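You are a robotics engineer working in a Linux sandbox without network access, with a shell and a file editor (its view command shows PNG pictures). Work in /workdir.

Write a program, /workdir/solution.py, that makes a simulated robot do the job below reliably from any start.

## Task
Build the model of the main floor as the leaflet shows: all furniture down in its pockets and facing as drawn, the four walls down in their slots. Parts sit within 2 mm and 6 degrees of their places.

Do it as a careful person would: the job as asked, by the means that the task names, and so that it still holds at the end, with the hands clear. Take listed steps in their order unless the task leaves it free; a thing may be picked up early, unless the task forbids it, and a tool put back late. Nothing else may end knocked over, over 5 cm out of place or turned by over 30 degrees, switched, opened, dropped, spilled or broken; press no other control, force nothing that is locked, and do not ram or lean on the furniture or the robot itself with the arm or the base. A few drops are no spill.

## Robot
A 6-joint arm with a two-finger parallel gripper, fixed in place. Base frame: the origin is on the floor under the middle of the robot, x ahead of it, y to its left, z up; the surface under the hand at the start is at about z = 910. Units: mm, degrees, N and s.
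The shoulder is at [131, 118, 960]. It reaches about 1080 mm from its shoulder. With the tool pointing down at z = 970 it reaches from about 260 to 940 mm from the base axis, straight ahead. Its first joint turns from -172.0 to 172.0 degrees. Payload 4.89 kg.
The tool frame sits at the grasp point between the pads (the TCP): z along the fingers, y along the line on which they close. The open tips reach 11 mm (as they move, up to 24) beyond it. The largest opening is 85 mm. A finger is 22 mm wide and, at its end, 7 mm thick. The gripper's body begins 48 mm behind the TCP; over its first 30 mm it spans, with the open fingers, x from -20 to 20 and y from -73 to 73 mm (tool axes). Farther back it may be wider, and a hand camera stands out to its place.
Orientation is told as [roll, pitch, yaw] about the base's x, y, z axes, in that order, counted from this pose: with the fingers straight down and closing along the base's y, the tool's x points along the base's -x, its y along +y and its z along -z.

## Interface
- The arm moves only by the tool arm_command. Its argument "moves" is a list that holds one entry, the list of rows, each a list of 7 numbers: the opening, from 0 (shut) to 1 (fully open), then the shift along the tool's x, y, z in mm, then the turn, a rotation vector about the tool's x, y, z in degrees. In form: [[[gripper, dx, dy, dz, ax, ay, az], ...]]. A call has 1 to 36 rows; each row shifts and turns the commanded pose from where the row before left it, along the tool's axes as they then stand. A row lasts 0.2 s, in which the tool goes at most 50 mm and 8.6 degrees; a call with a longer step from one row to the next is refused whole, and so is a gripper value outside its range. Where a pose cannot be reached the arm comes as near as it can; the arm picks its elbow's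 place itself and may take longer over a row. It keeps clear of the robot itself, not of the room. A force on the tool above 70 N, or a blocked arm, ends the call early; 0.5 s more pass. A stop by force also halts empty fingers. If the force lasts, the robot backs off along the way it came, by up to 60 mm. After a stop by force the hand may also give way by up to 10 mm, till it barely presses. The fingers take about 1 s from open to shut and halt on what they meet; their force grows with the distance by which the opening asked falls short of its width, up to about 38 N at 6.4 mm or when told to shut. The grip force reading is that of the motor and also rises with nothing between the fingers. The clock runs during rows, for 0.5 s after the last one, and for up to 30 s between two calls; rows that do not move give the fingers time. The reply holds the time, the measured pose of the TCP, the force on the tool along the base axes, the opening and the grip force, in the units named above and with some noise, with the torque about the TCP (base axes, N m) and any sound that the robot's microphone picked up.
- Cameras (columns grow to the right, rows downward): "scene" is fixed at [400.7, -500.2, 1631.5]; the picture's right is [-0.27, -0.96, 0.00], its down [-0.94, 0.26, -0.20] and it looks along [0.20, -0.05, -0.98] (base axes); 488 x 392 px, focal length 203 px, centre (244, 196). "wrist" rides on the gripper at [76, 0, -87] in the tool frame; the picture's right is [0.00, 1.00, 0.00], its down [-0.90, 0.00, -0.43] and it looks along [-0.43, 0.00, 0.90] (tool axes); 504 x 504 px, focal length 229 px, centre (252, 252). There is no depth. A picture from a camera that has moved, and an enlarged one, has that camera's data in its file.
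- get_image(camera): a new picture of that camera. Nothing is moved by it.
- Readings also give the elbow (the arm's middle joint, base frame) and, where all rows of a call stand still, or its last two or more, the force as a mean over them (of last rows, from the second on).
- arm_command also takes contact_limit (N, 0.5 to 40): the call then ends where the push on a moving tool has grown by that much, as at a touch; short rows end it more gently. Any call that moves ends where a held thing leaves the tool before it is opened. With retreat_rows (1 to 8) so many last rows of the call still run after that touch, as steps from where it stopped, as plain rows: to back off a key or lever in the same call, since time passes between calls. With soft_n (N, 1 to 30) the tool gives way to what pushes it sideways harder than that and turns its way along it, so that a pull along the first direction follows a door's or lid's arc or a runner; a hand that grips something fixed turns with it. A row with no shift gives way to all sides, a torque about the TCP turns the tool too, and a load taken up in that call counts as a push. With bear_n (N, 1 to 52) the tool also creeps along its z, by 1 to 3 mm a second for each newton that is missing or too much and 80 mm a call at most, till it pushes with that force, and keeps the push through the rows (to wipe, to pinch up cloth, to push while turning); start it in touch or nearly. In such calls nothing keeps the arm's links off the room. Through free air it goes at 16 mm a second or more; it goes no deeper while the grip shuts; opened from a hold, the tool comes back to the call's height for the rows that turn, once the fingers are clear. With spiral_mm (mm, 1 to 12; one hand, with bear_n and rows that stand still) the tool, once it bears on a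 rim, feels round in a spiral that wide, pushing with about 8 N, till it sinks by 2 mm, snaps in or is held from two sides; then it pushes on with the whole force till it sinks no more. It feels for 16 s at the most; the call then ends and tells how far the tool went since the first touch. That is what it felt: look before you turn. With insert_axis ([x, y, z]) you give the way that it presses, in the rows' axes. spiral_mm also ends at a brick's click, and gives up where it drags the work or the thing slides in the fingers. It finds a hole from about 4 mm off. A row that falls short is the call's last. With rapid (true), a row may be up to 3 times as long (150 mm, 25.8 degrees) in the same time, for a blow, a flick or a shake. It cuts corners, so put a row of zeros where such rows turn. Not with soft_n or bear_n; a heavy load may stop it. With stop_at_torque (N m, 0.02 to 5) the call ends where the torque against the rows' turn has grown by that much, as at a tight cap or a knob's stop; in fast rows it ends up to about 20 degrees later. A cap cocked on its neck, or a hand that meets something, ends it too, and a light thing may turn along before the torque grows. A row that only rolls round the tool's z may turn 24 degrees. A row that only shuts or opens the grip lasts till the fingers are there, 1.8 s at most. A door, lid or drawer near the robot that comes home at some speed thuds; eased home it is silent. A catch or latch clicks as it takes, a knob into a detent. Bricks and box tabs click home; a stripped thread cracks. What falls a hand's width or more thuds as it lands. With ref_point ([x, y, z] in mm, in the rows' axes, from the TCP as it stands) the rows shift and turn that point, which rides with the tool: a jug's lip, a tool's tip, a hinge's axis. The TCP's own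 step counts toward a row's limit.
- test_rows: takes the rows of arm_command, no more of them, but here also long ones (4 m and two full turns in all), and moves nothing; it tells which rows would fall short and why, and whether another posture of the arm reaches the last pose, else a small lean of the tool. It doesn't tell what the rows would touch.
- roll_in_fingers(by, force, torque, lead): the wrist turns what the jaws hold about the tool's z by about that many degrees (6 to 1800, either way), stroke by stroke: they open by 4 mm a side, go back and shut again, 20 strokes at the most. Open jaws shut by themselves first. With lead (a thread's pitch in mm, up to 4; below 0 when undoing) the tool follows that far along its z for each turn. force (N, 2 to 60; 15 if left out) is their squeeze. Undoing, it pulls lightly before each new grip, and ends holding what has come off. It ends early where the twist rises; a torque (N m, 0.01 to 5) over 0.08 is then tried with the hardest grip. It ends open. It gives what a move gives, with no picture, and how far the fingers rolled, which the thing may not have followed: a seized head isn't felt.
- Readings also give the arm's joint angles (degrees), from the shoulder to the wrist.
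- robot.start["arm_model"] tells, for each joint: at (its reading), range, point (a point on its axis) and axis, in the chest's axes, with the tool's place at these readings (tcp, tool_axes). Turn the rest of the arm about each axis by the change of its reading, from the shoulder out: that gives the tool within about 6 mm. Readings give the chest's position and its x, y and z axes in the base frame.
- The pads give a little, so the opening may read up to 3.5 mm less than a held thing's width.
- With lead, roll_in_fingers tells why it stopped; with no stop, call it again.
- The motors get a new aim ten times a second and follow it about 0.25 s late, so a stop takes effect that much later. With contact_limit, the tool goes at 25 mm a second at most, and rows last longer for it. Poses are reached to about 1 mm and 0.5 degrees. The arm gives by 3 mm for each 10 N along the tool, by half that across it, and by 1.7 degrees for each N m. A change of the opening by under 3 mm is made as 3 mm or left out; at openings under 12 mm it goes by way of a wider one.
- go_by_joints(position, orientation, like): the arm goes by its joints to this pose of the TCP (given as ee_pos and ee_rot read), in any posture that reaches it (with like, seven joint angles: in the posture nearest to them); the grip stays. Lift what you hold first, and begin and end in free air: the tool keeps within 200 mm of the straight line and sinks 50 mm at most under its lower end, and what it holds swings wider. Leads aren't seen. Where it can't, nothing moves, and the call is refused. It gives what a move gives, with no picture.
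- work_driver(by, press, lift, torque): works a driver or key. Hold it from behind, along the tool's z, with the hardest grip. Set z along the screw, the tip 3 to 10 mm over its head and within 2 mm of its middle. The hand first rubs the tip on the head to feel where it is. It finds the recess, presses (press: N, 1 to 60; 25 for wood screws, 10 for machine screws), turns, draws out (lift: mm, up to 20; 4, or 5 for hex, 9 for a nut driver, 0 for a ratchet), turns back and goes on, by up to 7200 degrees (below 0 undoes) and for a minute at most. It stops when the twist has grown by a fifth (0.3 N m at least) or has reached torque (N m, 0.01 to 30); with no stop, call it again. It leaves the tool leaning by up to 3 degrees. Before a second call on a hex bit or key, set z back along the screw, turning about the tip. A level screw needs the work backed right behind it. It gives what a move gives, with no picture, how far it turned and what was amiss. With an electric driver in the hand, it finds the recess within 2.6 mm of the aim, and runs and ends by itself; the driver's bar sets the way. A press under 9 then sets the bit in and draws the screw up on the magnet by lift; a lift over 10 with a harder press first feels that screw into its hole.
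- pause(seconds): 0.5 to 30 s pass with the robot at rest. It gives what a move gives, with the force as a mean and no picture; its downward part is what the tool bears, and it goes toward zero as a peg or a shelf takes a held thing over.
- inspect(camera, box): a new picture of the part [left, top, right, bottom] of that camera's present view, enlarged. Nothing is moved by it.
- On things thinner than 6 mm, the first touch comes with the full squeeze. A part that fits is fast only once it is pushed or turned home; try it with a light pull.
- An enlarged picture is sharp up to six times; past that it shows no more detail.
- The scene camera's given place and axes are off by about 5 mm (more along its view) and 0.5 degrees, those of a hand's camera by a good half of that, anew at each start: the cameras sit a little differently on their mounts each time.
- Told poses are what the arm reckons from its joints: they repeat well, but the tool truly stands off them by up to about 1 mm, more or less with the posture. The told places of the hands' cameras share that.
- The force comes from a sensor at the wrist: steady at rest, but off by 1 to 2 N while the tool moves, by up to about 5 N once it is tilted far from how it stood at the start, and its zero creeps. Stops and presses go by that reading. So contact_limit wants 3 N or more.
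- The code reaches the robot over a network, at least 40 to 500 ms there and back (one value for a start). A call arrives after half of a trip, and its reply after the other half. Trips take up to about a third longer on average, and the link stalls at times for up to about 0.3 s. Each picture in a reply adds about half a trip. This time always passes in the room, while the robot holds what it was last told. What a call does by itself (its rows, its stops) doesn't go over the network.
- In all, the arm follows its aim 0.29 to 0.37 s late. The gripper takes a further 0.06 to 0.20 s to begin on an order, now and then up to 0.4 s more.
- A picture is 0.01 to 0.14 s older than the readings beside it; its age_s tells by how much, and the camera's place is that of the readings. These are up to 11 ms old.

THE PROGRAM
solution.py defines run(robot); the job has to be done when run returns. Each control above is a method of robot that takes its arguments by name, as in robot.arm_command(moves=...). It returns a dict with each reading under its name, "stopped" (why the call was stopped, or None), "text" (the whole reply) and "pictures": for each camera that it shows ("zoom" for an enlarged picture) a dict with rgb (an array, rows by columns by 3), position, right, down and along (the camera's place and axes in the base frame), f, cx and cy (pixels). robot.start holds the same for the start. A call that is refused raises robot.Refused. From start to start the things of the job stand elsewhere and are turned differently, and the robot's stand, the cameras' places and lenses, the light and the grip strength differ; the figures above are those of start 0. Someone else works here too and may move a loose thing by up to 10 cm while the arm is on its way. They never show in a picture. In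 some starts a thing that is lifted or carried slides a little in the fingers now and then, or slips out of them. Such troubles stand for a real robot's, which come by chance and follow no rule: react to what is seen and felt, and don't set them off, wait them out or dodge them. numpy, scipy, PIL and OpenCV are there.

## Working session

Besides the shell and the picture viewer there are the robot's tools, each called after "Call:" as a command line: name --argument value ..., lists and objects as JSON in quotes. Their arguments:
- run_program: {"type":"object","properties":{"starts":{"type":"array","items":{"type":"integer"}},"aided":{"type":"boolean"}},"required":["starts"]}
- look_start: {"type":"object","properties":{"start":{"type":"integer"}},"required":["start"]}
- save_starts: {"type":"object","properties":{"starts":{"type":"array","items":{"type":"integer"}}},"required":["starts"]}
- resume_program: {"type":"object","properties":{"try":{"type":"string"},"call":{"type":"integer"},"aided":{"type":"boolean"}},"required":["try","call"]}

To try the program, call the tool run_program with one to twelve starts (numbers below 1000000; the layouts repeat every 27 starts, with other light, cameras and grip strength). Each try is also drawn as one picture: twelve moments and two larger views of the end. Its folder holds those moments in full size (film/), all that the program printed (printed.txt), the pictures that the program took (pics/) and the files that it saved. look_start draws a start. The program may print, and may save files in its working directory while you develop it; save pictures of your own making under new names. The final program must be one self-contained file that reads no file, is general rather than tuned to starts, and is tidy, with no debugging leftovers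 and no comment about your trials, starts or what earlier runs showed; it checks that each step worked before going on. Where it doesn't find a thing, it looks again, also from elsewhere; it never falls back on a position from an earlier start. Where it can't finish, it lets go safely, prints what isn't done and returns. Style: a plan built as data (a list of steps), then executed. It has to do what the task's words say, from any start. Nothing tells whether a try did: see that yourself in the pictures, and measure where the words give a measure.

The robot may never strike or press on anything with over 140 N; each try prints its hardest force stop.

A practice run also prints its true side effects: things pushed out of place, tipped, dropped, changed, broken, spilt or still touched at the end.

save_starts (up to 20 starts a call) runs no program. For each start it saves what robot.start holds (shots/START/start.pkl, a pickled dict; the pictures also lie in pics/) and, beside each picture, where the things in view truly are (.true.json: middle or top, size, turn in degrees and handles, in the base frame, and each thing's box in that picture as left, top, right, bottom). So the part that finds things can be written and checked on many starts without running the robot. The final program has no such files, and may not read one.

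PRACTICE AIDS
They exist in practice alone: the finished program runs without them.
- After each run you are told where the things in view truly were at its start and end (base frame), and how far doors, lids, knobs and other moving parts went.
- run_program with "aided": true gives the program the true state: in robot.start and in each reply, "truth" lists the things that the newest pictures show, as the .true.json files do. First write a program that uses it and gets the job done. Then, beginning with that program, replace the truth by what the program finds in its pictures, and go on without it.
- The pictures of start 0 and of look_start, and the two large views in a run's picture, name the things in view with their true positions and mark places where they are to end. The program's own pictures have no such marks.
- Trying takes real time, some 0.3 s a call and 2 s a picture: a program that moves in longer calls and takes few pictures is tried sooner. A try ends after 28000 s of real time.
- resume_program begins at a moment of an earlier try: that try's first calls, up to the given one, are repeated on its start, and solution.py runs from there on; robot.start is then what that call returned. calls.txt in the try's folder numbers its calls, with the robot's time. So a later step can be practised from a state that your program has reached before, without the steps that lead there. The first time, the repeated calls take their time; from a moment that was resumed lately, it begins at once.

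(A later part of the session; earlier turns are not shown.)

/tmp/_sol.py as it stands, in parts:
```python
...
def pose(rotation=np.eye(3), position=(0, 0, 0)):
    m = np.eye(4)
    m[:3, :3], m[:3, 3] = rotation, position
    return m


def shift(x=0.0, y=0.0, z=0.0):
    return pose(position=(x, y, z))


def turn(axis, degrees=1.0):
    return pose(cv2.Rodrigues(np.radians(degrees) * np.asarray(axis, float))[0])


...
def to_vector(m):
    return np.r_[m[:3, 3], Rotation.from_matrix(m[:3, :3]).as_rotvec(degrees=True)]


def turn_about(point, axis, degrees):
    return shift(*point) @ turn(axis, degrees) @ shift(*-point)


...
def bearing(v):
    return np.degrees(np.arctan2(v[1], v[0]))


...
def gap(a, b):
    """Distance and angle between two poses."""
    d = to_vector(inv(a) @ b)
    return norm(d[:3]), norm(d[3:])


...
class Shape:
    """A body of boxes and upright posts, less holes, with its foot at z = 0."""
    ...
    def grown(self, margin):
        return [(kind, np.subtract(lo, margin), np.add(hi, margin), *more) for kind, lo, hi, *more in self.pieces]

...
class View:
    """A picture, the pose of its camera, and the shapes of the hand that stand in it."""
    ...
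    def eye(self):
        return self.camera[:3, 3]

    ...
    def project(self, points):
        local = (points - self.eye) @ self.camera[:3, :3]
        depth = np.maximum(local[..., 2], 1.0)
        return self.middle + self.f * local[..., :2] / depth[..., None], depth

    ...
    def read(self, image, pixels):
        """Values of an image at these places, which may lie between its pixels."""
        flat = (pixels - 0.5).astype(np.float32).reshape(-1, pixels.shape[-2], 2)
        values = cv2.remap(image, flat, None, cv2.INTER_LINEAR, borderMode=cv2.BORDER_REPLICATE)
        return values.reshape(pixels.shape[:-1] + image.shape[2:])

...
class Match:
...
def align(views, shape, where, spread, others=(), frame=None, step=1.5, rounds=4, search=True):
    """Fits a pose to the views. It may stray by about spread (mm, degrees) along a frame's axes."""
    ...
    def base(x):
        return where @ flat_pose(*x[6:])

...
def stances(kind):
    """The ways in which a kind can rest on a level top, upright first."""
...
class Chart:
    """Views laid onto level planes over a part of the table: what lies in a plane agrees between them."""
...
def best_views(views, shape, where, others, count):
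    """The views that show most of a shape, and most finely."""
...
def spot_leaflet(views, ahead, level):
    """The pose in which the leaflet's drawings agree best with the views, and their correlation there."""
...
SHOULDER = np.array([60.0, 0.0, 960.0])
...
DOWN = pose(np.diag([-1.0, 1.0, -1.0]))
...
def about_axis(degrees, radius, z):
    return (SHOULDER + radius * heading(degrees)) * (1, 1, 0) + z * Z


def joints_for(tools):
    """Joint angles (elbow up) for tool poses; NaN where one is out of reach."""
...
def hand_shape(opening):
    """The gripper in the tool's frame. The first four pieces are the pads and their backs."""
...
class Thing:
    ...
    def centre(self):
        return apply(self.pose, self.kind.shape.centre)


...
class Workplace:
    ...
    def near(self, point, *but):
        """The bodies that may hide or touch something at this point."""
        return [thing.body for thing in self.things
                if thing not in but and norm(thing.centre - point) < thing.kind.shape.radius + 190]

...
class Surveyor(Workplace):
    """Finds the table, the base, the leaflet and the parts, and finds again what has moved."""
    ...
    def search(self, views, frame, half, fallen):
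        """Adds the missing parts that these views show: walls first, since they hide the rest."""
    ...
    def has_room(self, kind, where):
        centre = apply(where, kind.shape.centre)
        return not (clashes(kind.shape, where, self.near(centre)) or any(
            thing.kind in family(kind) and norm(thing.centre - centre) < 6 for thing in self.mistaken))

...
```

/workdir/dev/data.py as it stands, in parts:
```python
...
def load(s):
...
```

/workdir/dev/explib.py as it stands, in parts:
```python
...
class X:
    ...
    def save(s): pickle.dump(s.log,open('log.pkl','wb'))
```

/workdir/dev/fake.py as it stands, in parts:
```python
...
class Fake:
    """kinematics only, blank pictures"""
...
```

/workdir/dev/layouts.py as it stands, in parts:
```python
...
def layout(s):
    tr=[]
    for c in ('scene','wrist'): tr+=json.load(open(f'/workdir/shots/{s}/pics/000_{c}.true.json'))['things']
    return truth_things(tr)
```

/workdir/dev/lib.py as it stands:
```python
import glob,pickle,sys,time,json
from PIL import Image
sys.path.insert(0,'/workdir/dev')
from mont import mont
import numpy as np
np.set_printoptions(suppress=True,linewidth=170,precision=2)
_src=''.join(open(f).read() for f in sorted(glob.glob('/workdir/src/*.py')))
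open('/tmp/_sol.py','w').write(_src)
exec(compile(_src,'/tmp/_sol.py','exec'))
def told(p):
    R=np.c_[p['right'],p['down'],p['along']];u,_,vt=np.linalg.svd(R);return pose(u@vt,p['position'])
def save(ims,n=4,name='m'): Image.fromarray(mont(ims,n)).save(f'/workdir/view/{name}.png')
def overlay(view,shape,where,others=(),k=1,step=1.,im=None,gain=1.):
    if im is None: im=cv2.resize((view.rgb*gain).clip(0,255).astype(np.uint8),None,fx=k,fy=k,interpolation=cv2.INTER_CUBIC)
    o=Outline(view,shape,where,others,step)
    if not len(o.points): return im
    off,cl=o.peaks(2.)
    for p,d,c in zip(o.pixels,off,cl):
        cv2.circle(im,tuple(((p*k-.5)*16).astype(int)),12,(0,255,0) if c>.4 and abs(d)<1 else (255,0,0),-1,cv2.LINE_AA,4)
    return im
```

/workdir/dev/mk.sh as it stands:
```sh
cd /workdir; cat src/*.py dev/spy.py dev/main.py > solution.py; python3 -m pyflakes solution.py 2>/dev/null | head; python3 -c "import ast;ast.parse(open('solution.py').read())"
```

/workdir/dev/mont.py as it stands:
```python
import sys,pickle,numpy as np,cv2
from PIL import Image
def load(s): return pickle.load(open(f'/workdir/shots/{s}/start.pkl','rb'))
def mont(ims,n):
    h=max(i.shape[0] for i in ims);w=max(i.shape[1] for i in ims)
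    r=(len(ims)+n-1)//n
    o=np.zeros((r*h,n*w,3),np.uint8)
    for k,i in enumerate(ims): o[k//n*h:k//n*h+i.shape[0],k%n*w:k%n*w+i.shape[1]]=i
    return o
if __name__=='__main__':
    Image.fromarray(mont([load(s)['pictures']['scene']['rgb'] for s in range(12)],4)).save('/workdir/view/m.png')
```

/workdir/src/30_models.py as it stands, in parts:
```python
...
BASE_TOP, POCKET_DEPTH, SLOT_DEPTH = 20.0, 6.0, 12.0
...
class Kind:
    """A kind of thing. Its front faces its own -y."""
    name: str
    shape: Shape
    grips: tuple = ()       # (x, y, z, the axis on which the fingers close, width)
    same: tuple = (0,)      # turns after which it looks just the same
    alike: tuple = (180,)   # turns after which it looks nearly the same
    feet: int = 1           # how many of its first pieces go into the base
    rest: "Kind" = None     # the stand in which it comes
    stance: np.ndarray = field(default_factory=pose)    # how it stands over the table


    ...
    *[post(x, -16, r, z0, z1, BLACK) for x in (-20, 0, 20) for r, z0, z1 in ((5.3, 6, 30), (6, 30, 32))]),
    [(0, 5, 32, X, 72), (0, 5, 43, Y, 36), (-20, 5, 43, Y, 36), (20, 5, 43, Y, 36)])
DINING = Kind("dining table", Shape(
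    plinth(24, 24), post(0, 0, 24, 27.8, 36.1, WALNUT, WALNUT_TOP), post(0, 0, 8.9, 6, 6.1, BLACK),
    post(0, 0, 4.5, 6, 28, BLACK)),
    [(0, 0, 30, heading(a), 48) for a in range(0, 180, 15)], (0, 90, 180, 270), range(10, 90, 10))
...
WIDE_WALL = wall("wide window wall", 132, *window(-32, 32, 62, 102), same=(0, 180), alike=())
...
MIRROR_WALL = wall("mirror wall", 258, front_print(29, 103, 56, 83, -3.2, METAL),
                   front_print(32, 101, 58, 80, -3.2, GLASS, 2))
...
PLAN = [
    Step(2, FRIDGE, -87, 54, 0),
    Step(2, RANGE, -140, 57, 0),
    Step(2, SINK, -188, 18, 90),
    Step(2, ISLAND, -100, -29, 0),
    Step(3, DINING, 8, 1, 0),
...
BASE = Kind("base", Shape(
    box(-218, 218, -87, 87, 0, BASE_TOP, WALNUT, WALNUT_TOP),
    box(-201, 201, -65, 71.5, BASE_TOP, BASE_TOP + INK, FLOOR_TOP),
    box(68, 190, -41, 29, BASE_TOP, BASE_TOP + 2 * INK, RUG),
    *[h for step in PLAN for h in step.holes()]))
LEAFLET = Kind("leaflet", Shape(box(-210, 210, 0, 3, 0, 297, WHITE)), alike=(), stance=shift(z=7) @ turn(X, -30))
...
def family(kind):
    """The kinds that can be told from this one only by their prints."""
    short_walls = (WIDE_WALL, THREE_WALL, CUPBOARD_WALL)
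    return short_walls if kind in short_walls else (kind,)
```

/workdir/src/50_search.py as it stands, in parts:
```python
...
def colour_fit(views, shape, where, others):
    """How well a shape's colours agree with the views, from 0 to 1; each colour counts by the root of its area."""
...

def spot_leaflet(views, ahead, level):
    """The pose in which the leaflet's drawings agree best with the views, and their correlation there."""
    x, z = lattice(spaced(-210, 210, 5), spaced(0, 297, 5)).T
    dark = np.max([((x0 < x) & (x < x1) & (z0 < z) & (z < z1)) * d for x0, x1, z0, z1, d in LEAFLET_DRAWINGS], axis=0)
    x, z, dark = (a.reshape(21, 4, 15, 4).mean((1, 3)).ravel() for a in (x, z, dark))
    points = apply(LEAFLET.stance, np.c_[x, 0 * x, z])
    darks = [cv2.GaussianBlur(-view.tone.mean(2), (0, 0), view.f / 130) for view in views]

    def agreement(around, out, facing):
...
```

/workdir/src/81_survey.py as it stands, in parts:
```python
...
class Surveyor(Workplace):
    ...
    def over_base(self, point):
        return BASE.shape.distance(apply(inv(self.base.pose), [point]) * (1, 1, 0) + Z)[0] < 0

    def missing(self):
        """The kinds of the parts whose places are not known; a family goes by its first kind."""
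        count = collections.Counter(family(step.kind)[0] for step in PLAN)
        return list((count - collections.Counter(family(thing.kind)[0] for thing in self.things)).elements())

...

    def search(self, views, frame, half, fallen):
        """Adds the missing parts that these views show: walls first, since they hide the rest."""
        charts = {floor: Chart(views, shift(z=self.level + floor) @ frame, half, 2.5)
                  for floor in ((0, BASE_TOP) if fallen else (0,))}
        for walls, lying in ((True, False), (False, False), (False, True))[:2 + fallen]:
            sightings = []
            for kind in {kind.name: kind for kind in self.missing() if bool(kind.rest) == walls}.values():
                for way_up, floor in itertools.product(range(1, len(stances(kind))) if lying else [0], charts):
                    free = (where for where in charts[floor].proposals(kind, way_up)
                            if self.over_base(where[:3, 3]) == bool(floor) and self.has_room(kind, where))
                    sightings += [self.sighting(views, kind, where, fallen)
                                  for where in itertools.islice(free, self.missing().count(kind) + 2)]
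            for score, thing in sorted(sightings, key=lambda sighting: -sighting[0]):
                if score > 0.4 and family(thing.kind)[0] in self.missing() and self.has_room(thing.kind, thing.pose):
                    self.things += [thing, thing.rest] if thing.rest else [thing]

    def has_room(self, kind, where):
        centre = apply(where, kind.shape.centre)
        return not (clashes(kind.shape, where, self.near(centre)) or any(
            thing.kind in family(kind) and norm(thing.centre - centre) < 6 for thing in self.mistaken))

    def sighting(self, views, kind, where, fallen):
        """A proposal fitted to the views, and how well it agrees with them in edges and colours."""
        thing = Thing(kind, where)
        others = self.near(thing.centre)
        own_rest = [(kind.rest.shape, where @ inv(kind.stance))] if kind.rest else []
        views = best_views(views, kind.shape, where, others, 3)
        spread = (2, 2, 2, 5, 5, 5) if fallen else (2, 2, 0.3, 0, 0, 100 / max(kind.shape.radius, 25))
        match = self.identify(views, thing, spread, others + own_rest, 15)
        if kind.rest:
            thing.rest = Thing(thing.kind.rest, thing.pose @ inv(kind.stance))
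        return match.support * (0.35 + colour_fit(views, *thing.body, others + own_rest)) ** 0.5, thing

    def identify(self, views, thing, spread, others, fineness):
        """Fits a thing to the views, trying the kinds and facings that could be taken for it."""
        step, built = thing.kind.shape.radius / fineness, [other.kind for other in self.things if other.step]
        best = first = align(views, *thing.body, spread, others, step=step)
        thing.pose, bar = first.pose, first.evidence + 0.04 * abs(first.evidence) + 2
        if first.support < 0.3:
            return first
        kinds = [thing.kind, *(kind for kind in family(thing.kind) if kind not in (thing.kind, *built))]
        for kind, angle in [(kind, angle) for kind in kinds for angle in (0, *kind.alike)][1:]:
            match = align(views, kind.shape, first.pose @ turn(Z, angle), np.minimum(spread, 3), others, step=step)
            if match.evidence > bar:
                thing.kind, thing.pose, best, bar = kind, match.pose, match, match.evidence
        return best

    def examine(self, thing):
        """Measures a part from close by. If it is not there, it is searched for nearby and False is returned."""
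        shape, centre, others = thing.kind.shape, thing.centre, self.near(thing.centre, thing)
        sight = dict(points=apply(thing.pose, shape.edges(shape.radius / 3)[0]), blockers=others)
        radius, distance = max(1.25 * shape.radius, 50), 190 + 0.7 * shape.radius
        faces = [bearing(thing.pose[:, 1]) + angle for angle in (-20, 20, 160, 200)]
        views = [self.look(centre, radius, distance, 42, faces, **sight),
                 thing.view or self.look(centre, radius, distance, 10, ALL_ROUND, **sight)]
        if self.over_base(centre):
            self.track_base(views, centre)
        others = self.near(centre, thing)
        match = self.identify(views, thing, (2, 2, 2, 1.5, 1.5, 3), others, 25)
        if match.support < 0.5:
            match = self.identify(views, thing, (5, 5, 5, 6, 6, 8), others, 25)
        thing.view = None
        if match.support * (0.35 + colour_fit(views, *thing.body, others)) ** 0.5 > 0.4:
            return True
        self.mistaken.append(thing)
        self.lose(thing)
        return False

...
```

```bash
cd /workdir && cat dev/layouts.py dev/fake.py; cat > dev/t4b.py <<'E'
exec(open('/workdir/dev/data.py').read())
exec(open('/workdir/dev/fake.py').read().split('\n',1)[1].split('t0=time')[0])
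for s in map(int,sys.argv[1:]):
    vs,T,start=load(s);t=time.time()
    print(s,len(vs),len([x for x in T if x.kind.name not in('wall rest','base','leaflet')]),[(x.kind.name[:6],x.centre[:2].round().tolist(),round(bearing(x.pose[:,0]))) for x in T if x.kind.rest])
    w=Surveyor(Fake(s));w.base=T[0];w.level=T[0].pose[2,3];ahead=bearing(w.base.centre-SHOULDER)
    w.things=[T[0],Thing(LEAFLET,spot_leaflet([View(start['scene'],told(start['scene']))],ahead,w.level)[0])]
    S=[];f=w.sighting
    def g(*a): r=f(*a);S.append(r);return r
    w.sighting=g
    w.search(vs[7:],shift(*about_axis(ahead,650,0))@turn(Z,ahead),(500,950),False)
    for sc,th in sorted(S,key=lambda a:-a[0]):
        if th.kind.rest: print('   ',round(sc,2),th.kind.name,th.centre[:2].round(),round(bearing(th.pose[:,0])),th in w.things,w.has_room(th.kind,th.pose))
E
export OMP_NUM_THREADS=1; (python3 dev/t4b.py 0 10 > /tmp/a.txt 2>&1 &) ; python3 dev/t4b.py 21 25 > /tmp/b.txt 2>&1; sleep 5; cat /tmp/a.txt /tmp/b.txt
```

```text
exec(open('/workdir/dev/lib.py').read())
KINDS={s.kind.name:s.kind for s in PLAN}
def truth_things(truth,lv=910):
    T=[];seen=set()
    for t in truth:
        key=(t['name'],tuple(t['centre']))
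        if key in seen: continue
        seen.add(key)
        if 'yaw' not in t: continue
        k=KINDS.get(t['name'][6:]);W=flat_pose(*t['centre'][:2],lv,t['yaw'])
        if t['name']=='model base': T.insert(0,Thing(BASE,W))
        if k:
            if k.rest: T+=[Thing(k.rest,W),Thing(k,W@k.stance)]
            else: T.append(Thing(k,W))
        if 'leaf' in t['name']: T.append(Thing(LEAFLET,W@shift(y=-97)@LEAFLET.stance))
    return T
def layout(s):
    tr=[]
    for c in ('scene','wrist'): tr+=json.load(open(f'/workdir/shots/{s}/pics/000_{c}.true.json'))['things']
    return truth_things(tr)
exec(open('/workdir/dev/lib.py').read())
class Fake:
    """kinematics only, blank pictures"""
    class Refused(Exception): pass
    def __init__(s,k):
        s.start=pickle.load(open(f'/workdir/shots/{k}/start.pkl','rb'));s.start['truth']=json.load(open(f'/workdir/shots/{k}/pics/000_scene.true.json'))['things']
        s.T=pose(Rotation.from_euler('xyz',s.start['ee_rot'],degrees=True).as_matrix(),s.start['ee_pos'])@DOWN;s.rows=0;s.calls=0;s.g=1
        s.lens=inv(s.T)@told(s.start['pictures']['wrist'])
    def arm_command(s,moves,**kw):
        s.calls+=1;assert len(moves[0])<=36
        for r in moves[0]:
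            assert norm(r[1:4])<=50 and norm(r[4:])<=8.6,r
            s.T=s.T@to_pose(np.array(r[1:]));s.rows+=1;s.g=r[0]
        return dict(stopped=None,ee_pos=s.T[:3,3].copy(),ee_rot=Rotation.from_matrix((s.T@DOWN)[:3,:3]).as_euler('xyz',degrees=True),opening=s.g*85.2,text='')
    def inspect(s,camera,box):
        C=s.T@s.lens;k=504/(box[2]-box[0])
        print(' pic',C[:3,3].round(),joints_for(s.T).round(),np.round(box),s.rows,round(time.time()-t0,1))
        return dict(pictures=dict(zoom=dict(rgb=np.zeros((504,504,3),np.uint8),position=C[:3,3],right=C[:3,0],down=C[:3,1],along=C[:3,2],f=229.4*k,cx=(252-box[0])*k,cy=(252-box[1])*k)))
t0=time.time()
if __name__=='__main__':
    import os;os.chdir('/tmp');exec(open('/workdir/dev/e4.py').read());run(Fake(int(sys.argv[1])))
0 20 15 [('mirror', [631.0, -630.0], -157), ('cupboa', [825.0, -382.0], -130), ('wide w', [794.0, -224.0], -26)]
    0.8 wide window wall [ 793. -224.] -26 True False
    0.79 mirror wall [ 632. -630.] -157 True False
    0.73 cupboard wall [ 825. -382.] -130 True False
    0.57 cupboard wall [ 687. -606.] 23 False False
    0.56 mirror wall [ 655. -620.] -157 False False
    0.38 cupboard wall [ 676. -611.] 23 False False
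    0.32 cupboard wall [ 838. -367.] 50 False False
    0.14 mirror wall [  130. -1039.] 39 False True
10 20 15 [('mirror', [859.0, -191.0], -87), ('cupboa', [950.0, -35.0], -108), ('wide w', [738.0, 196.0], -8)]
    0.84 mirror wall [ 858. -190.] -87 True False
    0.77 cupboard wall [949. -34.] -109 True False
    0.67 cupboard wall [947. -39.] -108 False False
    0.67 wide window wall [ 745. -348.] 10 True False
    0.64 mirror wall [ 859. -217.] -87 False False
    0.63 wide window wall [737. 197.] 173 True False
    0.53 mirror wall [ 857. -175.] -87 False False
    0.5 cupboard wall [942. -56.] -109 False False
21 20 15 [('mirror', [908.0, -314.0], -95), ('cupboa', [909.0, -48.0], -74), ('wide w', [809.0, 145.0], -5)]
    0.79 mirror wall [ 908. -315.] -95 True False
    0.61 cupboard wall [ 904. -359.] 85 False False
    0.58 mirror wall [ 910. -289.] 85 False False
    0.54 mirror wall [ 905. -354.] 85 False False
    0.44 cupboard wall [ 906. -337.] 85 False False
    0.41 cupboard wall [ 910. -292.] 85 False False
    0.39 cupboard wall [ 908. -312.] 85 False False
    0.16 wide window wall [ 908. -264.] 80 False False
25 20 16 [('mirror', [926.0, -57.0], -108), ('cupboa', [921.0, 205.0], -89), ('wide w', [698.0, 327.0], -3), ('three ', [641.0, -164.0], -9)]
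    0.81 mirror wall [927. -57.] -108 True False
    0.73 cupboard wall [922. 205.] -89 True False
    0.67 cupboard wall [938. -23.] -108 False False
    0.54 mirror wall [939. -18.] -108 False False
    0.54 wide window wall [943.  -7.] 72 False False
    0.54 wide window wall [947.   3.] 72 False False
    0.43 cupboard wall [921. -73.] -108 False False
    0.19 mirror wall [919. 207.] 95 False False
```

```bash
cd /workdir && python3 - <<'E'
p='src/81_survey.py';s=open(p).read()
a=s.index("    def search(self, views");b=s.index("    def has_room")
s=s[:a]+'''    def search(self, views, frame, half, fallen):
        """Adds the missing parts that these views show: walls first, since they hide the rest."""
        charts = {floor: Chart(views, shift(z=self.level + floor) @ frame, half, 2.5)
                  for floor in ((0, BASE_TOP) if fallen else (0,))}

        @functools.cache
        def proposals(kind, way_up, floor):
            return (where for where in charts[floor].proposals(kind, way_up)
                    if self.over_base(where[:3, 3]) == bool(floor) and self.has_room(kind, where))

        furniture = list(dict.fromkeys(step.kind for step in PLAN if not step.kind.rest))
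        upright = [[(kind, 0) for kind in kinds] for kinds in ([MIRROR_WALL], [WIDE_WALL], furniture)]
        lying = [[(kind, way_up) for kind in furniture for way_up in range(1, len(stances(kind)))]] if fallen else []
        for group in upright + lying:
            sightings = []
            for least in (0.55, 0.45, 0.4):
                for (kind, way_up), floor in itertools.product(group, charts):
                    count = self.missing().count(kind)
                    sightings += [self.sighting(views, kind, where, fallen)
                                  for where in itertools.islice(proposals(kind, way_up, floor), count and count + 1)]
                for score, thing in sorted(sightings, key=lambda sighting: -sighting[0]):
                    if score > least and family(thing.kind)[0] in self.missing() and self.has_room(thing.kind, thing.pose):
                        self.things += [thing, thing.rest] if thing.rest else [thing]

'''+s[b:]
open(p,'w').write(s)
E
cat > dev/t4.py <<'E'
exec(open('/workdir/dev/data.py').read())
exec(open('/workdir/dev/layouts.py').read().split('\n',1)[1])
exec(open('/workdir/dev/fake.py').read().split('\n',1)[1].split('t0=time')[0])
for s in map(int,sys.argv[1:]):
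    vs,T,start=load(s);t=time.time()
    if len(vs)<15: continue
    T+=layout(s)[1:]
    w=Surveyor(Fake(s));w.base=T[0];w.level=T[0].pose[2,3];ahead=bearing(w.base.centre-SHOULDER)
    w.things=[T[0],Thing(LEAFLET,spot_leaflet([View(start['scene'],told(start['scene']))],ahead,w.level)[0])]
    S=[];f=w.sighting
    def g(*a): r=f(*a);S.append(r);return r
    w.sighting=g
    w.search(vs[7:],shift(*about_axis(ahead,650,0))@turn(Z,ahead),(500,950),False)
    out=[]
    for sc,th in S:
        if th not in w.things: continue
        x=min((x for x in T[1:] if x.kind.name!='wall rest'),key=lambda x:norm(x.centre-th.centre));d=min((gap(x.pose@turn(Z,a),th.pose) for a in x.kind.same),key=lambda d:d[1])
        if x.kind is not th.kind or d[0]>3 or (d[1]>4 and th.kind is not DINING) or sc<.5: out.append('%s:%.2f(%s %.0f/%.0f)'%(th.kind.name[:6],sc,x.kind.name[:6],*d))
    print(s,'missing',[k.name for k in w.missing()],out,'best rejected',sorted([(round(float(sc),2),th.kind.name[:5]) for sc,th in S if th not in w.things and w.has_room(th.kind,th.pose)])[-3:],round(time.time()-t),flush=True)
E
export OMP_NUM_THREADS=1; (python3 dev/t4.py 0 1 10 13 14 > /tmp/a.txt 2>&1 &) ; sleep 2; python3 dev/t4.py 15 19 21 25 11 > /tmp/b.txt 2>&1; sleep 15; cat /tmp/a.txt /tmp/b.txt
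```

```text
0 missing [] ['three :0.69(lamp t 86/15)'] best rejected [(0.0, 'fridg'), (0.08, 'dinin'), (0.25, 'coffe')] 21
1 missing [] ['sink c:0.49(sink c 1/2)', 'chair:0.49(chair 2/0)', 'chair:0.48(chair 1/1)', 'lamp t:0.54(lamp t 1/6)'] best rejected [(0.12, 'dinin'), (0.13, 'chair'), (0.15, 'range')] 20
10 missing [] ['wide w:0.67(chair 140/79)', 'lamp t:0.66(lamp t 1/4)'] best rejected [(0.08, 'sink '), (0.13, 'dinin'), (0.28, 'cupbo')] 23
13 missing [] ['wide w:0.69(sofa 131/11)', 'cupboa:0.43(cupboa 1/0)'] best rejected [(0.14, 'wide '), (0.19, 'fridg'), (0.29, 'chair')] 22
15 missing [] ['wide w:0.83(fridge 96/38)'] best rejected [(0.13, 'dinin'), (0.2, 'islan'), (0.27, 'sink ')] 19
19 missing [] ['wide w:0.72(three  1/0)'] best rejected [(0.09, 'dinin'), (0.14, 'wide '), (0.5, 'chair')] 21
21 missing [] ['three :0.63(lamp t 119/32)'] best rejected [(0.07, 'chair'), (0.32, 'coffe'), (0.56, 'sink ')] 21
25 missing ['island'] ['chair:0.50(chair 1/1)'] best rejected [(0.14, 'range'), (0.27, 'islan'), (0.27, 'islan')] 21
```

```bash
cd /workdir && cat > dev/t4b.py <<'E'
exec(open('/workdir/dev/data.py').read())
exec(open('/workdir/dev/fake.py').read().split('\n',1)[1].split('t0=time')[0])
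ims=[]
for s,name in ((19,'chair'),(21,'sink counter'),(25,'island')):
    vs,T,start=load(s);t=time.time()
    w=Surveyor(Fake(s));w.base=T[0];w.level=T[0].pose[2,3];ahead=bearing(w.base.centre-SHOULDER)
    w.things=[T[0],Thing(LEAFLET,spot_leaflet([View(start['scene'],told(start['scene']))],ahead,w.level)[0])]
    S=[];f=w.sighting
    def g(*a): r=f(*a);S.append(r);return r
    w.sighting=g
    w.search(vs[7:],shift(*about_axis(ahead,650,0))@turn(Z,ahead),(500,950),False)
    c=[(sc,th) for sc,th in S if th.kind.name==name and th not in w.things and w.has_room(th.kind,th.pose)]
    sc,th=max(c,key=lambda a:a[0])
    print(s,sc,th.centre,[ (x.kind.name,x.centre.round()) for x in T if norm(x.centre-th.centre)<60], [x.centre for x in T if x.kind.name==name])
    if s==25: th=[x for x in T if x.kind.name==name][0]; print(f(vs[7:],th.kind,th.pose,False)[0])
    for v in best_views(vs[7:],*th.body,w.near(th.centre),3):
        im=overlay(v,*th.body,w.near(th.centre),k=2,step=3);c=(v.project(th.centre)[0]*2).astype(int)
        im=np.pad(im,((150,150),(150,150),(0,0)));ims.append(im[c[1]:c[1]+300,c[0]:c[0]+300])
save(ims,3)
E
OMP_NUM_THREADS=1 python3 dev/t4b.py
```

```text
19 0.504034530983845 [859.78 426.23 932.74] [] [array([ 868.  , -535.  ,  932.74]), array([501.  , 200.  , 932.74]), array([867.  , -81.  , 932.74]), array([ 657.  , -557.  ,  932.74])]
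21 0.561826532303007 [1014.79   59.91  936.06] [] [array([622.  , 302.  , 936.06])]
25 0.2726599092676947 [876.46 353.05 932.73] [('island', array([868., 334., 933.]))] [array([868.  , 334.  , 932.73])]
0.55430985625797
```

View /workdir/view/m.png

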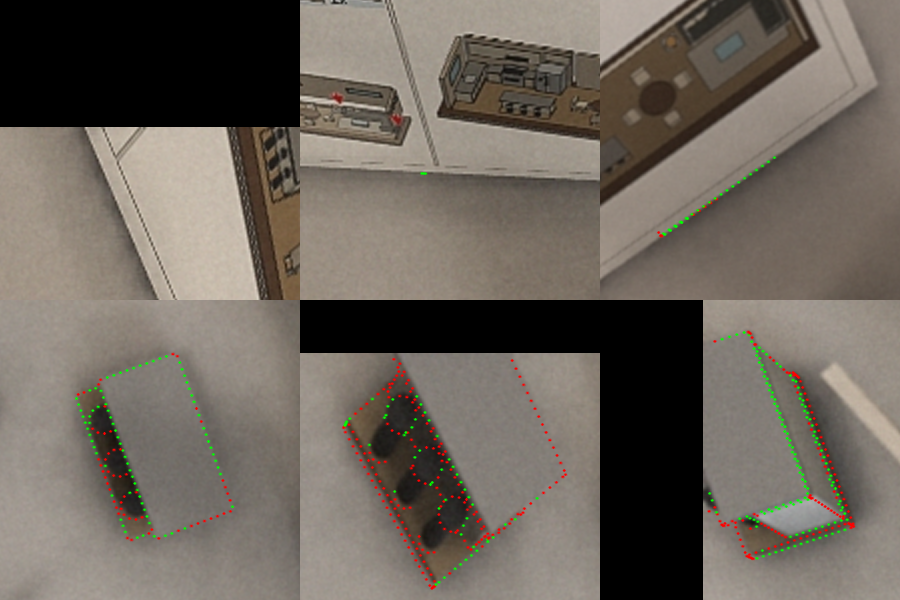

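```bash
cd /workdir && cat > dev/t4b.py <<'E'
exec(open('/workdir/dev/data.py').read())
exec(open('/workdir/dev/fake.py').read().split('\n',1)[1].split('t0=time')[0])
for s in (25,1,19):
    vs,T,start=load(s);t=time.time()
    w=Surveyor(Fake(s));w.base=T[0];w.level=T[0].pose[2,3];ahead=bearing(w.base.centre-SHOULDER)
    w.things=[x for x in T if x.kind.name in('base','leaflet','wall rest') or x.kind.rest]
    ch=Chart(vs[7:],shift(z=w.level)@shift(*about_axis(ahead,650,0))@turn(Z,ahead),(500,950),2.5)
    for x in T:
        if x in w.things: continue
        P=[p for p in ch.proposals(x.kind)[:40] if not w.over_base(p[:3,3]) and w.has_room(x.kind,p)][:10]
        r=[(i,to_vector(inv(x.pose)@p)[[0,1,5]].round().tolist()) for i,p in enumerate(P) if gap(p,x.pose)[0]<25]
        v=best_views(vs[7:],*x.body,w.near(x.centre),3);m=align(v,*x.body,(2,2,.3,0,0,2),w.near(x.centre),step=x.kind.shape.radius/15)
        print(s,x.kind.name,r[:3],round(m.count),round(m.support,2))
E
OMP_NUM_THREADS=1 python3 dev/t4b.py
```

```text
25 sink counter [(0, [-2.0, 1.0, 1.0])] 438 0.65
25 range [(0, [-0.0, 0.0, 3.0])] 345 0.6
25 fridge [(0, [1.0, 1.0, 178.0])] 140 0.64
25 island [(0, [-2.0, 11.0, 179.0]), (5, [-22.0, 2.0, 2.0])] 360 0.6
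25 dining table [(0, [0.0, 2.0, 103.0])] 198 0.82
25 chair [(2, [-0.0, -1.0, -1.0])] 232 0.61
25 chair [(1, [-2.0, 0.0, 0.0])] 264 0.67
25 chair [(0, [-0.0, -1.0, -3.0])] 146 0.68
25 sofa [(0, [-2.0, -0.0, 1.0])] 279 0.68
25 coffee table [(0, [-1.0, 1.0, 178.0])] 314 0.61
25 lamp table [(0, [1.0, -0.0, -95.0])] 192 0.68
25 chair [(3, [2.0, 1.0, 1.0])] 225 0.64
1 sink counter [(0, [3.0, -1.0, 2.0])] 317 0.52
1 range [(0, [1.0, -1.0, -3.0])] 531 0.57
1 fridge [(2, [2.0, 1.0, 2.0])] 202 0.64
1 island [(0, [0.0, 1.0, 3.0])] 349 0.6
1 dining table [(0, [-1.0, 1.0, 5.0])] 113 0.67
1 chair [(3, [-1.0, 0.0, -5.0])] 132 0.66
1 chair [(0, [0.0, 1.0, 0.0])] 303 0.49
1 chair [(1, [-1.0, 2.0, 4.0])] 133 0.7
1 sofa [(0, [-3.0, -3.0, -2.0]), (1, [-15.0, -17.0, 86.0])] 161 0.79
1 lamp table [(0, [3.0, -1.0, -88.0])] 224 0.48
1 coffee table [(0, [-2.0, 2.0, -176.0])] 279 0.53
1 chair [(2, [1.0, -0.0, -1.0])] 287 0.53
19 sink counter [(0, [-0.0, 1.0, -2.0])] 260 0.74
19 range [(0, [-0.0, -1.0, 1.0])] 449 0.74
19 fridge [(3, [-0.0, -0.0, 176.0])] 128 0.75
19 island [(0, [-1.0, 2.0, 4.0]), (1, [-19.0, 0.0, -2.0]), (2, [15.0, -12.0, -87.0])] 84 0.68
19 dining table [(0, [-1.0, -0.0, 126.0])] 154 0.85
19 chair [(1, [-0.0, -1.0, -0.0])] 145 0.67
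19 chair [(0, [-0.0, -0.0, -0.0])] 123 0.74
19 chair [(3, [1.0, -1.0, 7.0])] 238 0.71
19 sofa [(0, [0.0, -1.0, -1.0])] 360 0.76
19 chair [(2, [1.0, 1.0, -2.0])] 232 0.75
19 coffee table [(0, [-0.0, 1.0, 177.0])] 285 0.67
19 lamp table [(0, [-0.0, 1.0, -92.0])] 230 0.71
```

```bash
cd /workdir && python3 - <<'E'
p='src/30_models.py';s=open(p).read()
s=s.replace("""    alike: tuple = (180,)   # turns after which it looks nearly the same
""","""    alike: tuple = (180,)   # turns after which it looks nearly the same
    hubs: tuple = (0,)      # about which y
""")
s=s.replace("(-20, 5, 43, Y, 36), (20, 5, 43, Y, 36)])","(-20, 5, 43, Y, 36), (20, 5, 43, Y, 36)], hubs=(0, 5))")
open(p,'w').write(s)
p='src/81_survey.py';s=open(p).read()
s=s.replace("first.support < 0.3","first.support < 0.22")
s=s.replace("""        for kind, angle in [(kind, angle) for kind in kinds for angle in (0, *kind.alike)][1:]:
            match = align(views, kind.shape, first.pose @ turn(Z, angle), np.minimum(spread, 3), others, step=step)
""","""        turns = [(kind, turn_about(hub * Y, Z, angle)) for kind in kinds for angle in (0, *kind.alike) for hub in kind.hubs]
        for kind, turned in turns[len(thing.kind.hubs):]:
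            match = align(views, kind.shape, first.pose @ turned, np.minimum(spread, 3), others, step=step)
""")
s=s.replace("""        return match.support * (0.35 + colour_fit(views, *thing.body, others + own_rest)) ** 0.5, thing
""","""        return likelihood(views, thing.kind.shape, match, others + own_rest), thing
""")
s=s.replace("""        if match.support * (0.35 + colour_fit(views, *thing.body, others)) ** 0.5 > 0.4:""","""        if likelihood(views, thing.kind.shape, match, others) > 0.4:""")
open(p,'w').write(s)
p='src/50_search.py';s=open(p).read()
s=s.replace('''def spot_leaflet(''','''def likelihood(views, shape, match, others):
    """How well a match is borne out by edges and colours; true ones come to about 0.6."""
    return match.support * min(match.count / 70, 1) * (0.35 + colour_fit(views, shape, match.pose, others)) ** 0.5


def spot_leaflet(''')
open(p,'w').write(s)
E
export OMP_NUM_THREADS=1; (python3 dev/t4.py 19 21 > /tmp/a.txt 2>&1 &) ; python3 dev/t4.py 25 1 > /tmp/b.txt 2>&1; sleep 3; cat /tmp/a.txt /tmp/b.txt; bash dev/mk.sh
```

```text
19 missing [] ['wide w:0.70(three  1/0)'] best rejected [(0.0, 'lamp '), (0.09, 'dinin'), (0.14, 'wide ')] 20
21 missing [] ['three :0.63(lamp t 119/32)'] best rejected [(0.05, 'chair'), (0.05, 'sink '), (0.09, 'coffe')] 20
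25 missing [] ['chair:0.50(chair 1/1)'] best rejected [(0.0, 'wide '), (0.1, 'dinin'), (0.14, 'range')] 19
1 missing [] ['sink c:0.49(sink c 1/2)', 'chair:0.49(chair 2/0)', 'chair:0.48(chair 1/1)', 'lamp t:0.54(lamp t 1/6)'] best rejected [(0.06, 'range'), (0.11, 'wide '), (0.12, 'dinin')] 19
```

Call:
run_program --starts '[0]'

```text
start 0: the program ran to its end; ended at 1138 s after 302 calls; force stops 0; side effects: none; picture: runs/012_start0/film.png
truly, at the start (base frame, mm): model base middle [561.0, -380.0, 920.0], turned -136.0 degrees; model sink counter middle [633.0, -54.0, 935.0], turned 160.0 degrees; model range middle [999.0, -170.0, 935.0], turned -150.0 degrees; model fridge middle [198.0, -650.0, 947.0], turned 139.0 degrees; model island middle [949.0, -19.0, 931.0], turned 34.0 degrees; model dining table middle [967.0, -256.0, 928.0], turned -156.0 degrees; model chair middle [198.0, -794.0, 931.0], turned 90.0 degrees; model chair middle [281.0, -495.0, 931.0], turned -95.0 degrees; model chair middle [674.0, -133.0, 931.0], turned -83.0 degrees; model chair middle [838.0, -146.0, 931.0], turned 153.0 degrees; model sofa middle [428.0, -840.0, 929.0], turned 179.0 degrees; model coffee table middle [232.0, -419.0, 921.0], turned 17.0 degrees; model lamp table middle [431.0, -648.0, 933.0], turned 126.0 degrees; model mirror wall middle [631.0, -630.0, 977.0], turned -157.0 degrees; model cupboard wall middle [825.0, -382.0, 977.0], turned -130.0 degrees; model wide window wall middle [794.0, -224.0, 977.0], turned -26.0 degrees
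truly, at the end (base frame, mm): model base middle [561.0, -380.0, 920.0], turned -136.0 degrees; model sink counter middle [633.0, -54.0, 935.0], turned 160.0 degrees; model range middle [999.0, -170.0, 935.0], turned -150.0 degrees; model fridge middle [198.0, -650.0, 947.0], turned 139.0 degrees; model dining table middle [967.0, -256.0, 928.0], turned -156.0 degrees; model chair middle [198.0, -794.0, 931.0], turned 90.0 degrees; model chair middle [281.0, -495.0, 931.0], turned -95.0 degrees; model chair middle [674.0, -133.0, 931.0], turned -83.0 degrees; model chair middle [838.0, -146.0, 931.0], turned 153.0 degrees; model sofa middle [428.0, -840.0, 929.0], turned 179.0 degrees; model coffee table middle [232.0, -419.0, 921.0], turned 17.0 degrees; model lamp table middle [431.0, -648.0, 933.0], turned 126.0 degrees; model mirror wall middle [631.0, -630.0, 977.0], turned -157.0 degrees; model cupboard wall middle [825.0, -382.0, 977.0], turned -130.0 degrees; model wide window wall middle [794.0, -224.0, 977.0], turned -26.0 degrees; model three window wall middle [351.0, -619.0, 977.0], turned -39.0 degrees
133.  932.] yaw -83 up 1.00
chair: there is no place to look from
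chair: there is no place to look from
chair: there is no place to look from
chair: there is no place to look from
chair: there is no place to look from
chair: there is no place to look from
[239 p91 615s] examine True 0.77/0.47 chair [ 674. -134.  931.] yaw -83 up 1.00
[245 p93 628s] examine True 0.78/0.45 chair [ 281. -495.  932.] yaw -95 up 1.00
chair: there is no place to look from
chair: there is no place to look from
chair: there is no place to look from
chair: there is no place to look from
chair: there is no place to look from
chair: there is no place to look from
lamp table: there is no place to look from
lamp table: there is no place to look from
lamp table: there is no place to look from
lamp table: there is no place to look from
lamp table: there is no place to look from
lamp table: there is no place to look from
lamp table: there is no place to look from
lamp table: there is no place to look from
sofa: there is no place to look from
sofa: there is no place to look from
sofa: there is no place to look from
sofa: there is no place to look from
sofa: there is no place to look from
sofa: there is no place to look from
sofa: there is no place to look from
sofa: there is no place to look from
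[251 p95 667s] examine True 0.69/0.64 coffee table [ 232. -419.  922.] yaw 17 up 1.00
[256 p97 680s] examine True 0.92/0.74 mirror wall [ 631. -630.  978.] yaw -157 up 1.00
[261 p99 693s] examine True 0.72/0.72 cupboard wall [ 824. -381.  978.] yaw -130 up 1.00
[267 p101 700s] examine True 0.88/0.60 wide window wall [ 794. -225.  978.] yaw -26 up 1.00
[271 p103 709s] examine True 0.83/0.43 three window wall [ 351. -619.  978.] yaw 142 up 1.00
[275 p105 716s] examine True 0.85/0.56 wide window wall [ 794. -224.  979.] yaw -26 up 1.00
[279 p107 726s] examine True 0.72/0.72 cupboard wall [ 824. -381.  978.] yaw -130 up 1.00
[284 p109 734s] examine True 0.84/0.43 three window wall [ 351. -619.  978.] yaw 142 up 1.00
[288 p111 742s] examine True 0.83/0.43 three window wall [ 351. -619.  978.] yaw 142 up 1.00
[292 p113 754s] examine True 0.72/0.72 cupboard wall [ 824. -381.  978.] yaw -130 up 1.00
[298 p115 759s] examine True 0.89/0.59 wide window wall [ 794. -225.  978.] yaw -26 up 1.00
NOT DONE: ['fridge', 'range', 'sink counter', 'island', 'dining table', 'chair', 'chair', 'chair', 'chair', 'lamp table', 'sofa', 'coffee table', 'mirror wall', 'cupboard wall', 'wide window wall', 'three window wall']
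```

```bash
cd /workdir && head -20 runs/012_start0/printed.txt; cat > dev/post.py <<'E'
# post-mortem helpers: load(run dir) -> log, Builder with the final things
exec(open('/workdir/dev/lib.py').read())
KINDS={s.kind.name:s.kind for s in PLAN}|{'base':BASE,'leaflet':LEAFLET}
def tool_of(p): return pose(Rotation.from_euler('xyz',p['ee_rot'],degrees=True).as_matrix(),p['ee_pos'])@DOWN
def mkview(p,mount=np.eye(4)): return View(p,told(p)@mount,[(Shape(*hand_shape(round(min(p['opening'],85))).grown(1.2)[:14]),tool_of(p))])
def post(d):
    log,truth,start,mount,things=pickle.load(open(glob.glob(f'/workdir/runs/{d}*/log.pkl')[0],'rb'))[:5]
    for p in log: p['rgb']=cv2.imdecode(p['rgb'],1)
    T=[]
    for n,w in things:
        if n=='wall rest': T.append(Thing(last.kind.rest,w));last.rest=T[-1]
        else: T.append(Thing(KINDS[n],w));last=T[-1]
    return log,start,mount,T
E
cat > /tmp/a.py <<'E'
exec(open('/workdir/dev/post.py').read())
log,start,mount,T=post('012')
for t in T: print(t.kind.name,t.centre.round())
ims=[]
for i in list(range(3))+[9]:
    v=mkview(log[i],mount);ims.append(v.rgb)
save(ims,4)
E
python3 /tmp/a.py
```

```text
[49 p24 88s] search missing ['fridge']
[88 p41 159s] search missing []
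[0 p0 159s] survey edge [-45.22 254.  ] level 910.8 n=21 missing []
   [89] STOP the arm fell short [0.  0.1 1. ]
   [90] STOP the arm fell short [-0.2  1.2  1. ]
fridge: there is no place to look from
   [91] STOP the arm fell short [-0.1  1.1  1.4]
fridge: there is no place to look from
   [92] STOP the arm fell short [-0.1  1.   1.4]
fridge: there is no place to look from
   [93] STOP the arm fell short [0.  1.2 1.5]
fridge: there is no place to look from
   [94] STOP the arm fell short [-0.2  0.8  1.5]
fridge: there is no place to look from
   [95] STOP the arm fell short [0.1 0.9 1.3]
fridge: there is no place to look from
   [96] STOP the arm fell short [-0.3  1.   1.1]
fridge: there is no place to look from
   [97] STOP the arm fell short [0.  1.  1.3]
fridge: there is no place to look from
base [ 561. -380.  921.]
mirror wall [ 631. -630.  978.]
wall rest [ 632. -630.  921.]
cupboard wall [ 824. -381.  978.]
wall rest [ 825. -382.  920.]
wide window wall [ 794. -225.  978.]
wall rest [ 794. -225.  921.]
three window wall [ 351. -619.  978.]
wall rest [ 351. -619.  921.]
dining table [ 966. -256.  929.]
sofa [ 428. -840.  930.]
sink counter [632. -54. 937.]
coffee table [ 232. -419.  922.]
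island [950. -19. 932.]
chair [ 674. -134.  931.]
chair [ 281. -495.  932.]
range [ 999. -171.  936.]
lamp table [ 431. -647.  934.]
chair [ 838. -146.  932.]
chair [ 198. -794.  932.]
fridge [ 198. -650.  948.]Traceback (most recent call last):
  File "/tmp/a.py", line 6, in <module>
    v=mkview(log[i],mount);ims.append(v.rgb)
  File "<string>", line 5, in mkview
  File "/tmp/_sol.py", line 942, in hand_shape
    return Shape(*pieces, box(-30, 30, -44, 44, -100, -68, BLACK), post(0, 0, 39, -145, -78, BLACK),
                                                                   ~~~~^^^^^^^^^^^^^^^^^^^^^^^^^^^^
TypeError: post() takes 1 positional argument but 6 were given
```

View /workdir/view/m.png

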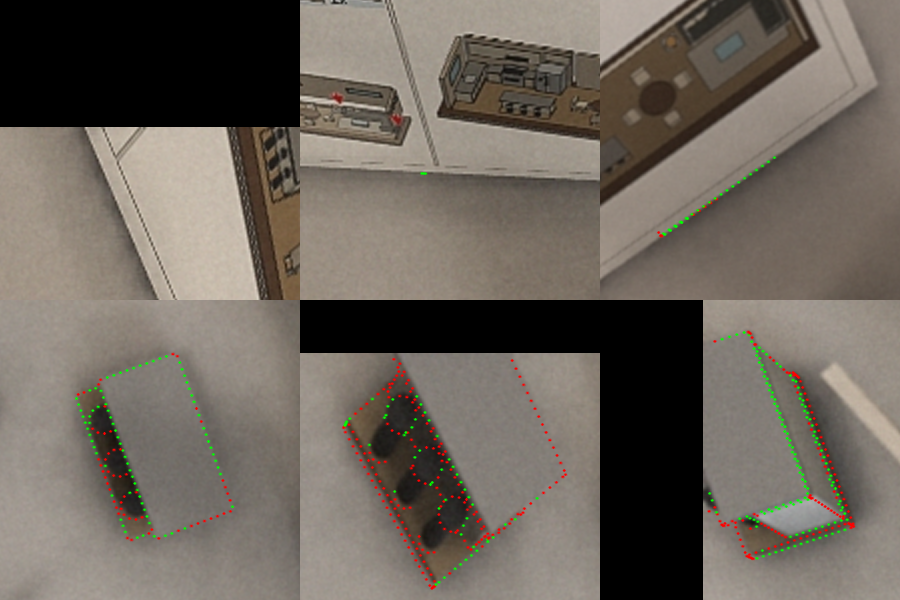

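```bash
cd /workdir && sed -i 's/def post(d)/def mortem(d)/' dev/post.py; sed -n '86,92p' runs/012_start0/calls.txt | cut -c1-600; cat > /tmp/a.py <<'E'
exec(open('/workdir/dev/post.py').read())
log,start,mount,T=mortem('012')
ims=[]
for i in list(range(3))+[9]:
    v=mkview(log[i],mount);ims.append(v.rgb)
ims+=[start['scene']['rgb']]
save(ims,3)
views=[View(p,told(p)) for p in start.values()]+[mkview(p) for p in log[:3]]
ahead=bearing(T[0].centre-SHOULDER)
for vs in (views,views[:1],views[1:2],views[2:3],views[3:4]):
    w,sc=spot_leaflet(vs,ahead,910.8);print(w[:3,3],bearing(w[:,0]),sc)
for p in log[38:43]: print(p['call'],np.round(p['ee_pos']),joints_for(tool_of(p)))
E
python3 /tmp/a.py; grep -i leaf shots/0/pics/000_scene.true.json | head -c 100; python3 -c "
import json
for t in json.load(open('/workdir/shots/0/pics/000_scene.true.json'))['things']: print(t['name'],t['centre'],t.get('yaw'))"
```

```text
86 244.8 s arm_command
87 248.7 s arm_command
88 248.7 s inspect
89 270.5 s arm_command
90 271.6 s arm_command
91 272.8 s arm_command
92 273.9 s arm_command
[ 958.31 -381.6   917.8 ] -134.41566959375473 0.27234206834946356
[ 958.31 -381.6   917.8 ] -134.41566959375473 0.5259943035178448
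[1268.14 -257.14  917.8 ] -169.2156695937547 0.2619160079696412
[  711.77 -1004.23   917.8 ] -135.0156695937547 0.2966385430320435
[1228.03  502.66  917.8 ] -163.2156695937547 0.21488165720290078
83 [ 825. -219. 1250.] [ -22.89   29.08   48.75  105.76   99.15 -150.65]
85 [ 880.   83. 1252.] [   1.92   41.19   26.79   90.08  108.97 -127.48]
88 [ 926.  146. 1240.] [ -3.11  45.46  21.97  93.1   75.82 157.49]
100 [ 540. -161. 1120.] [ -50.97   -5.87  104.05   93.4    55.38 -125.22]
103 [ 546.  -96. 1103.] [-33.03  -3.9  100.3   96.3   78.   133.52]
model base [561.0, -380.0, 920.0] -136.0
model sink counter [633.0, -54.0, 935.0] 160.0
model range [999.0, -170.0, 935.0] -150.0
model fridge [198.0, -650.0, 947.0] 139.0
model island [949.0, -19.0, 931.0] 34.0
model dining table [967.0, -256.0, 928.0] -156.0
model chair [198.0, -794.0, 931.0] 90.0
model chair [281.0, -495.0, 931.0] -95.0
model chair [674.0, -133.0, 931.0] -83.0
model chair [838.0, -146.0, 931.0] 153.0
model sofa [428.0, -840.0, 929.0] 179.0
model coffee table [232.0, -419.0, 921.0] 17.0
model lamp table [431.0, -648.0, 933.0] 126.0
model mirror wall [631.0, -630.0, 977.0] -157.0
model cupboard wall [825.0, -382.0, 977.0] -130.0
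model wide window wall [794.0, -224.0, 977.0] -26.0
```

View /workdir/view/m.png

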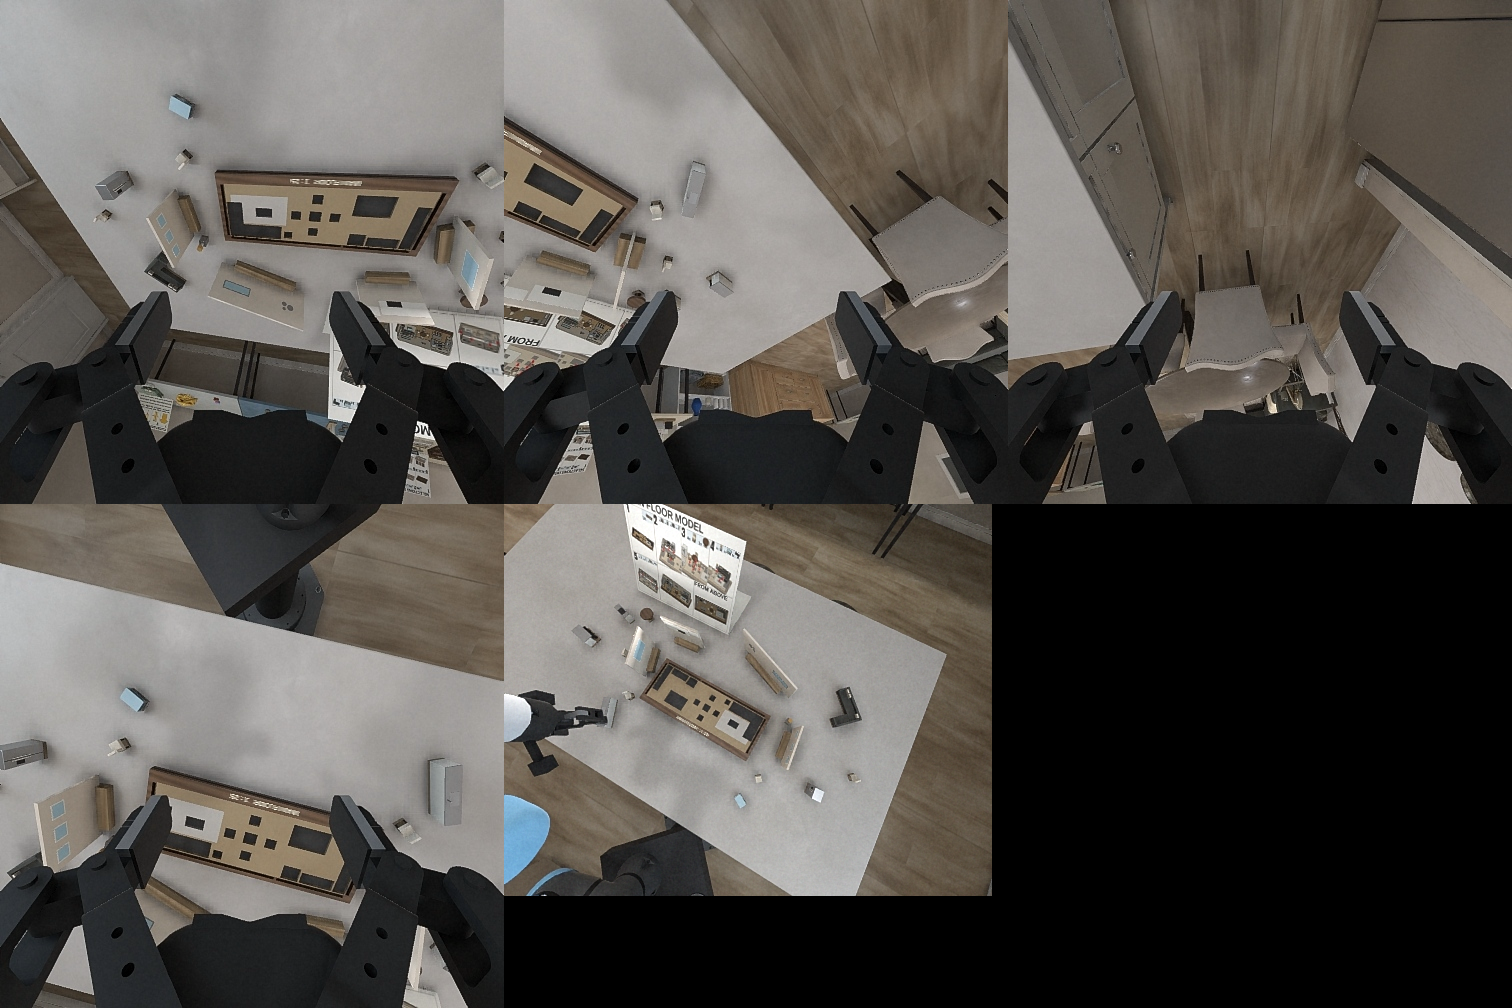

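```bash
cd /workdir && cat src/*.py dev/spy.py > solution.py; cat >> solution.py <<'E'
def run(robot):
    print(robot.start['text'][:1500])
E

```

```text
(no output)
```

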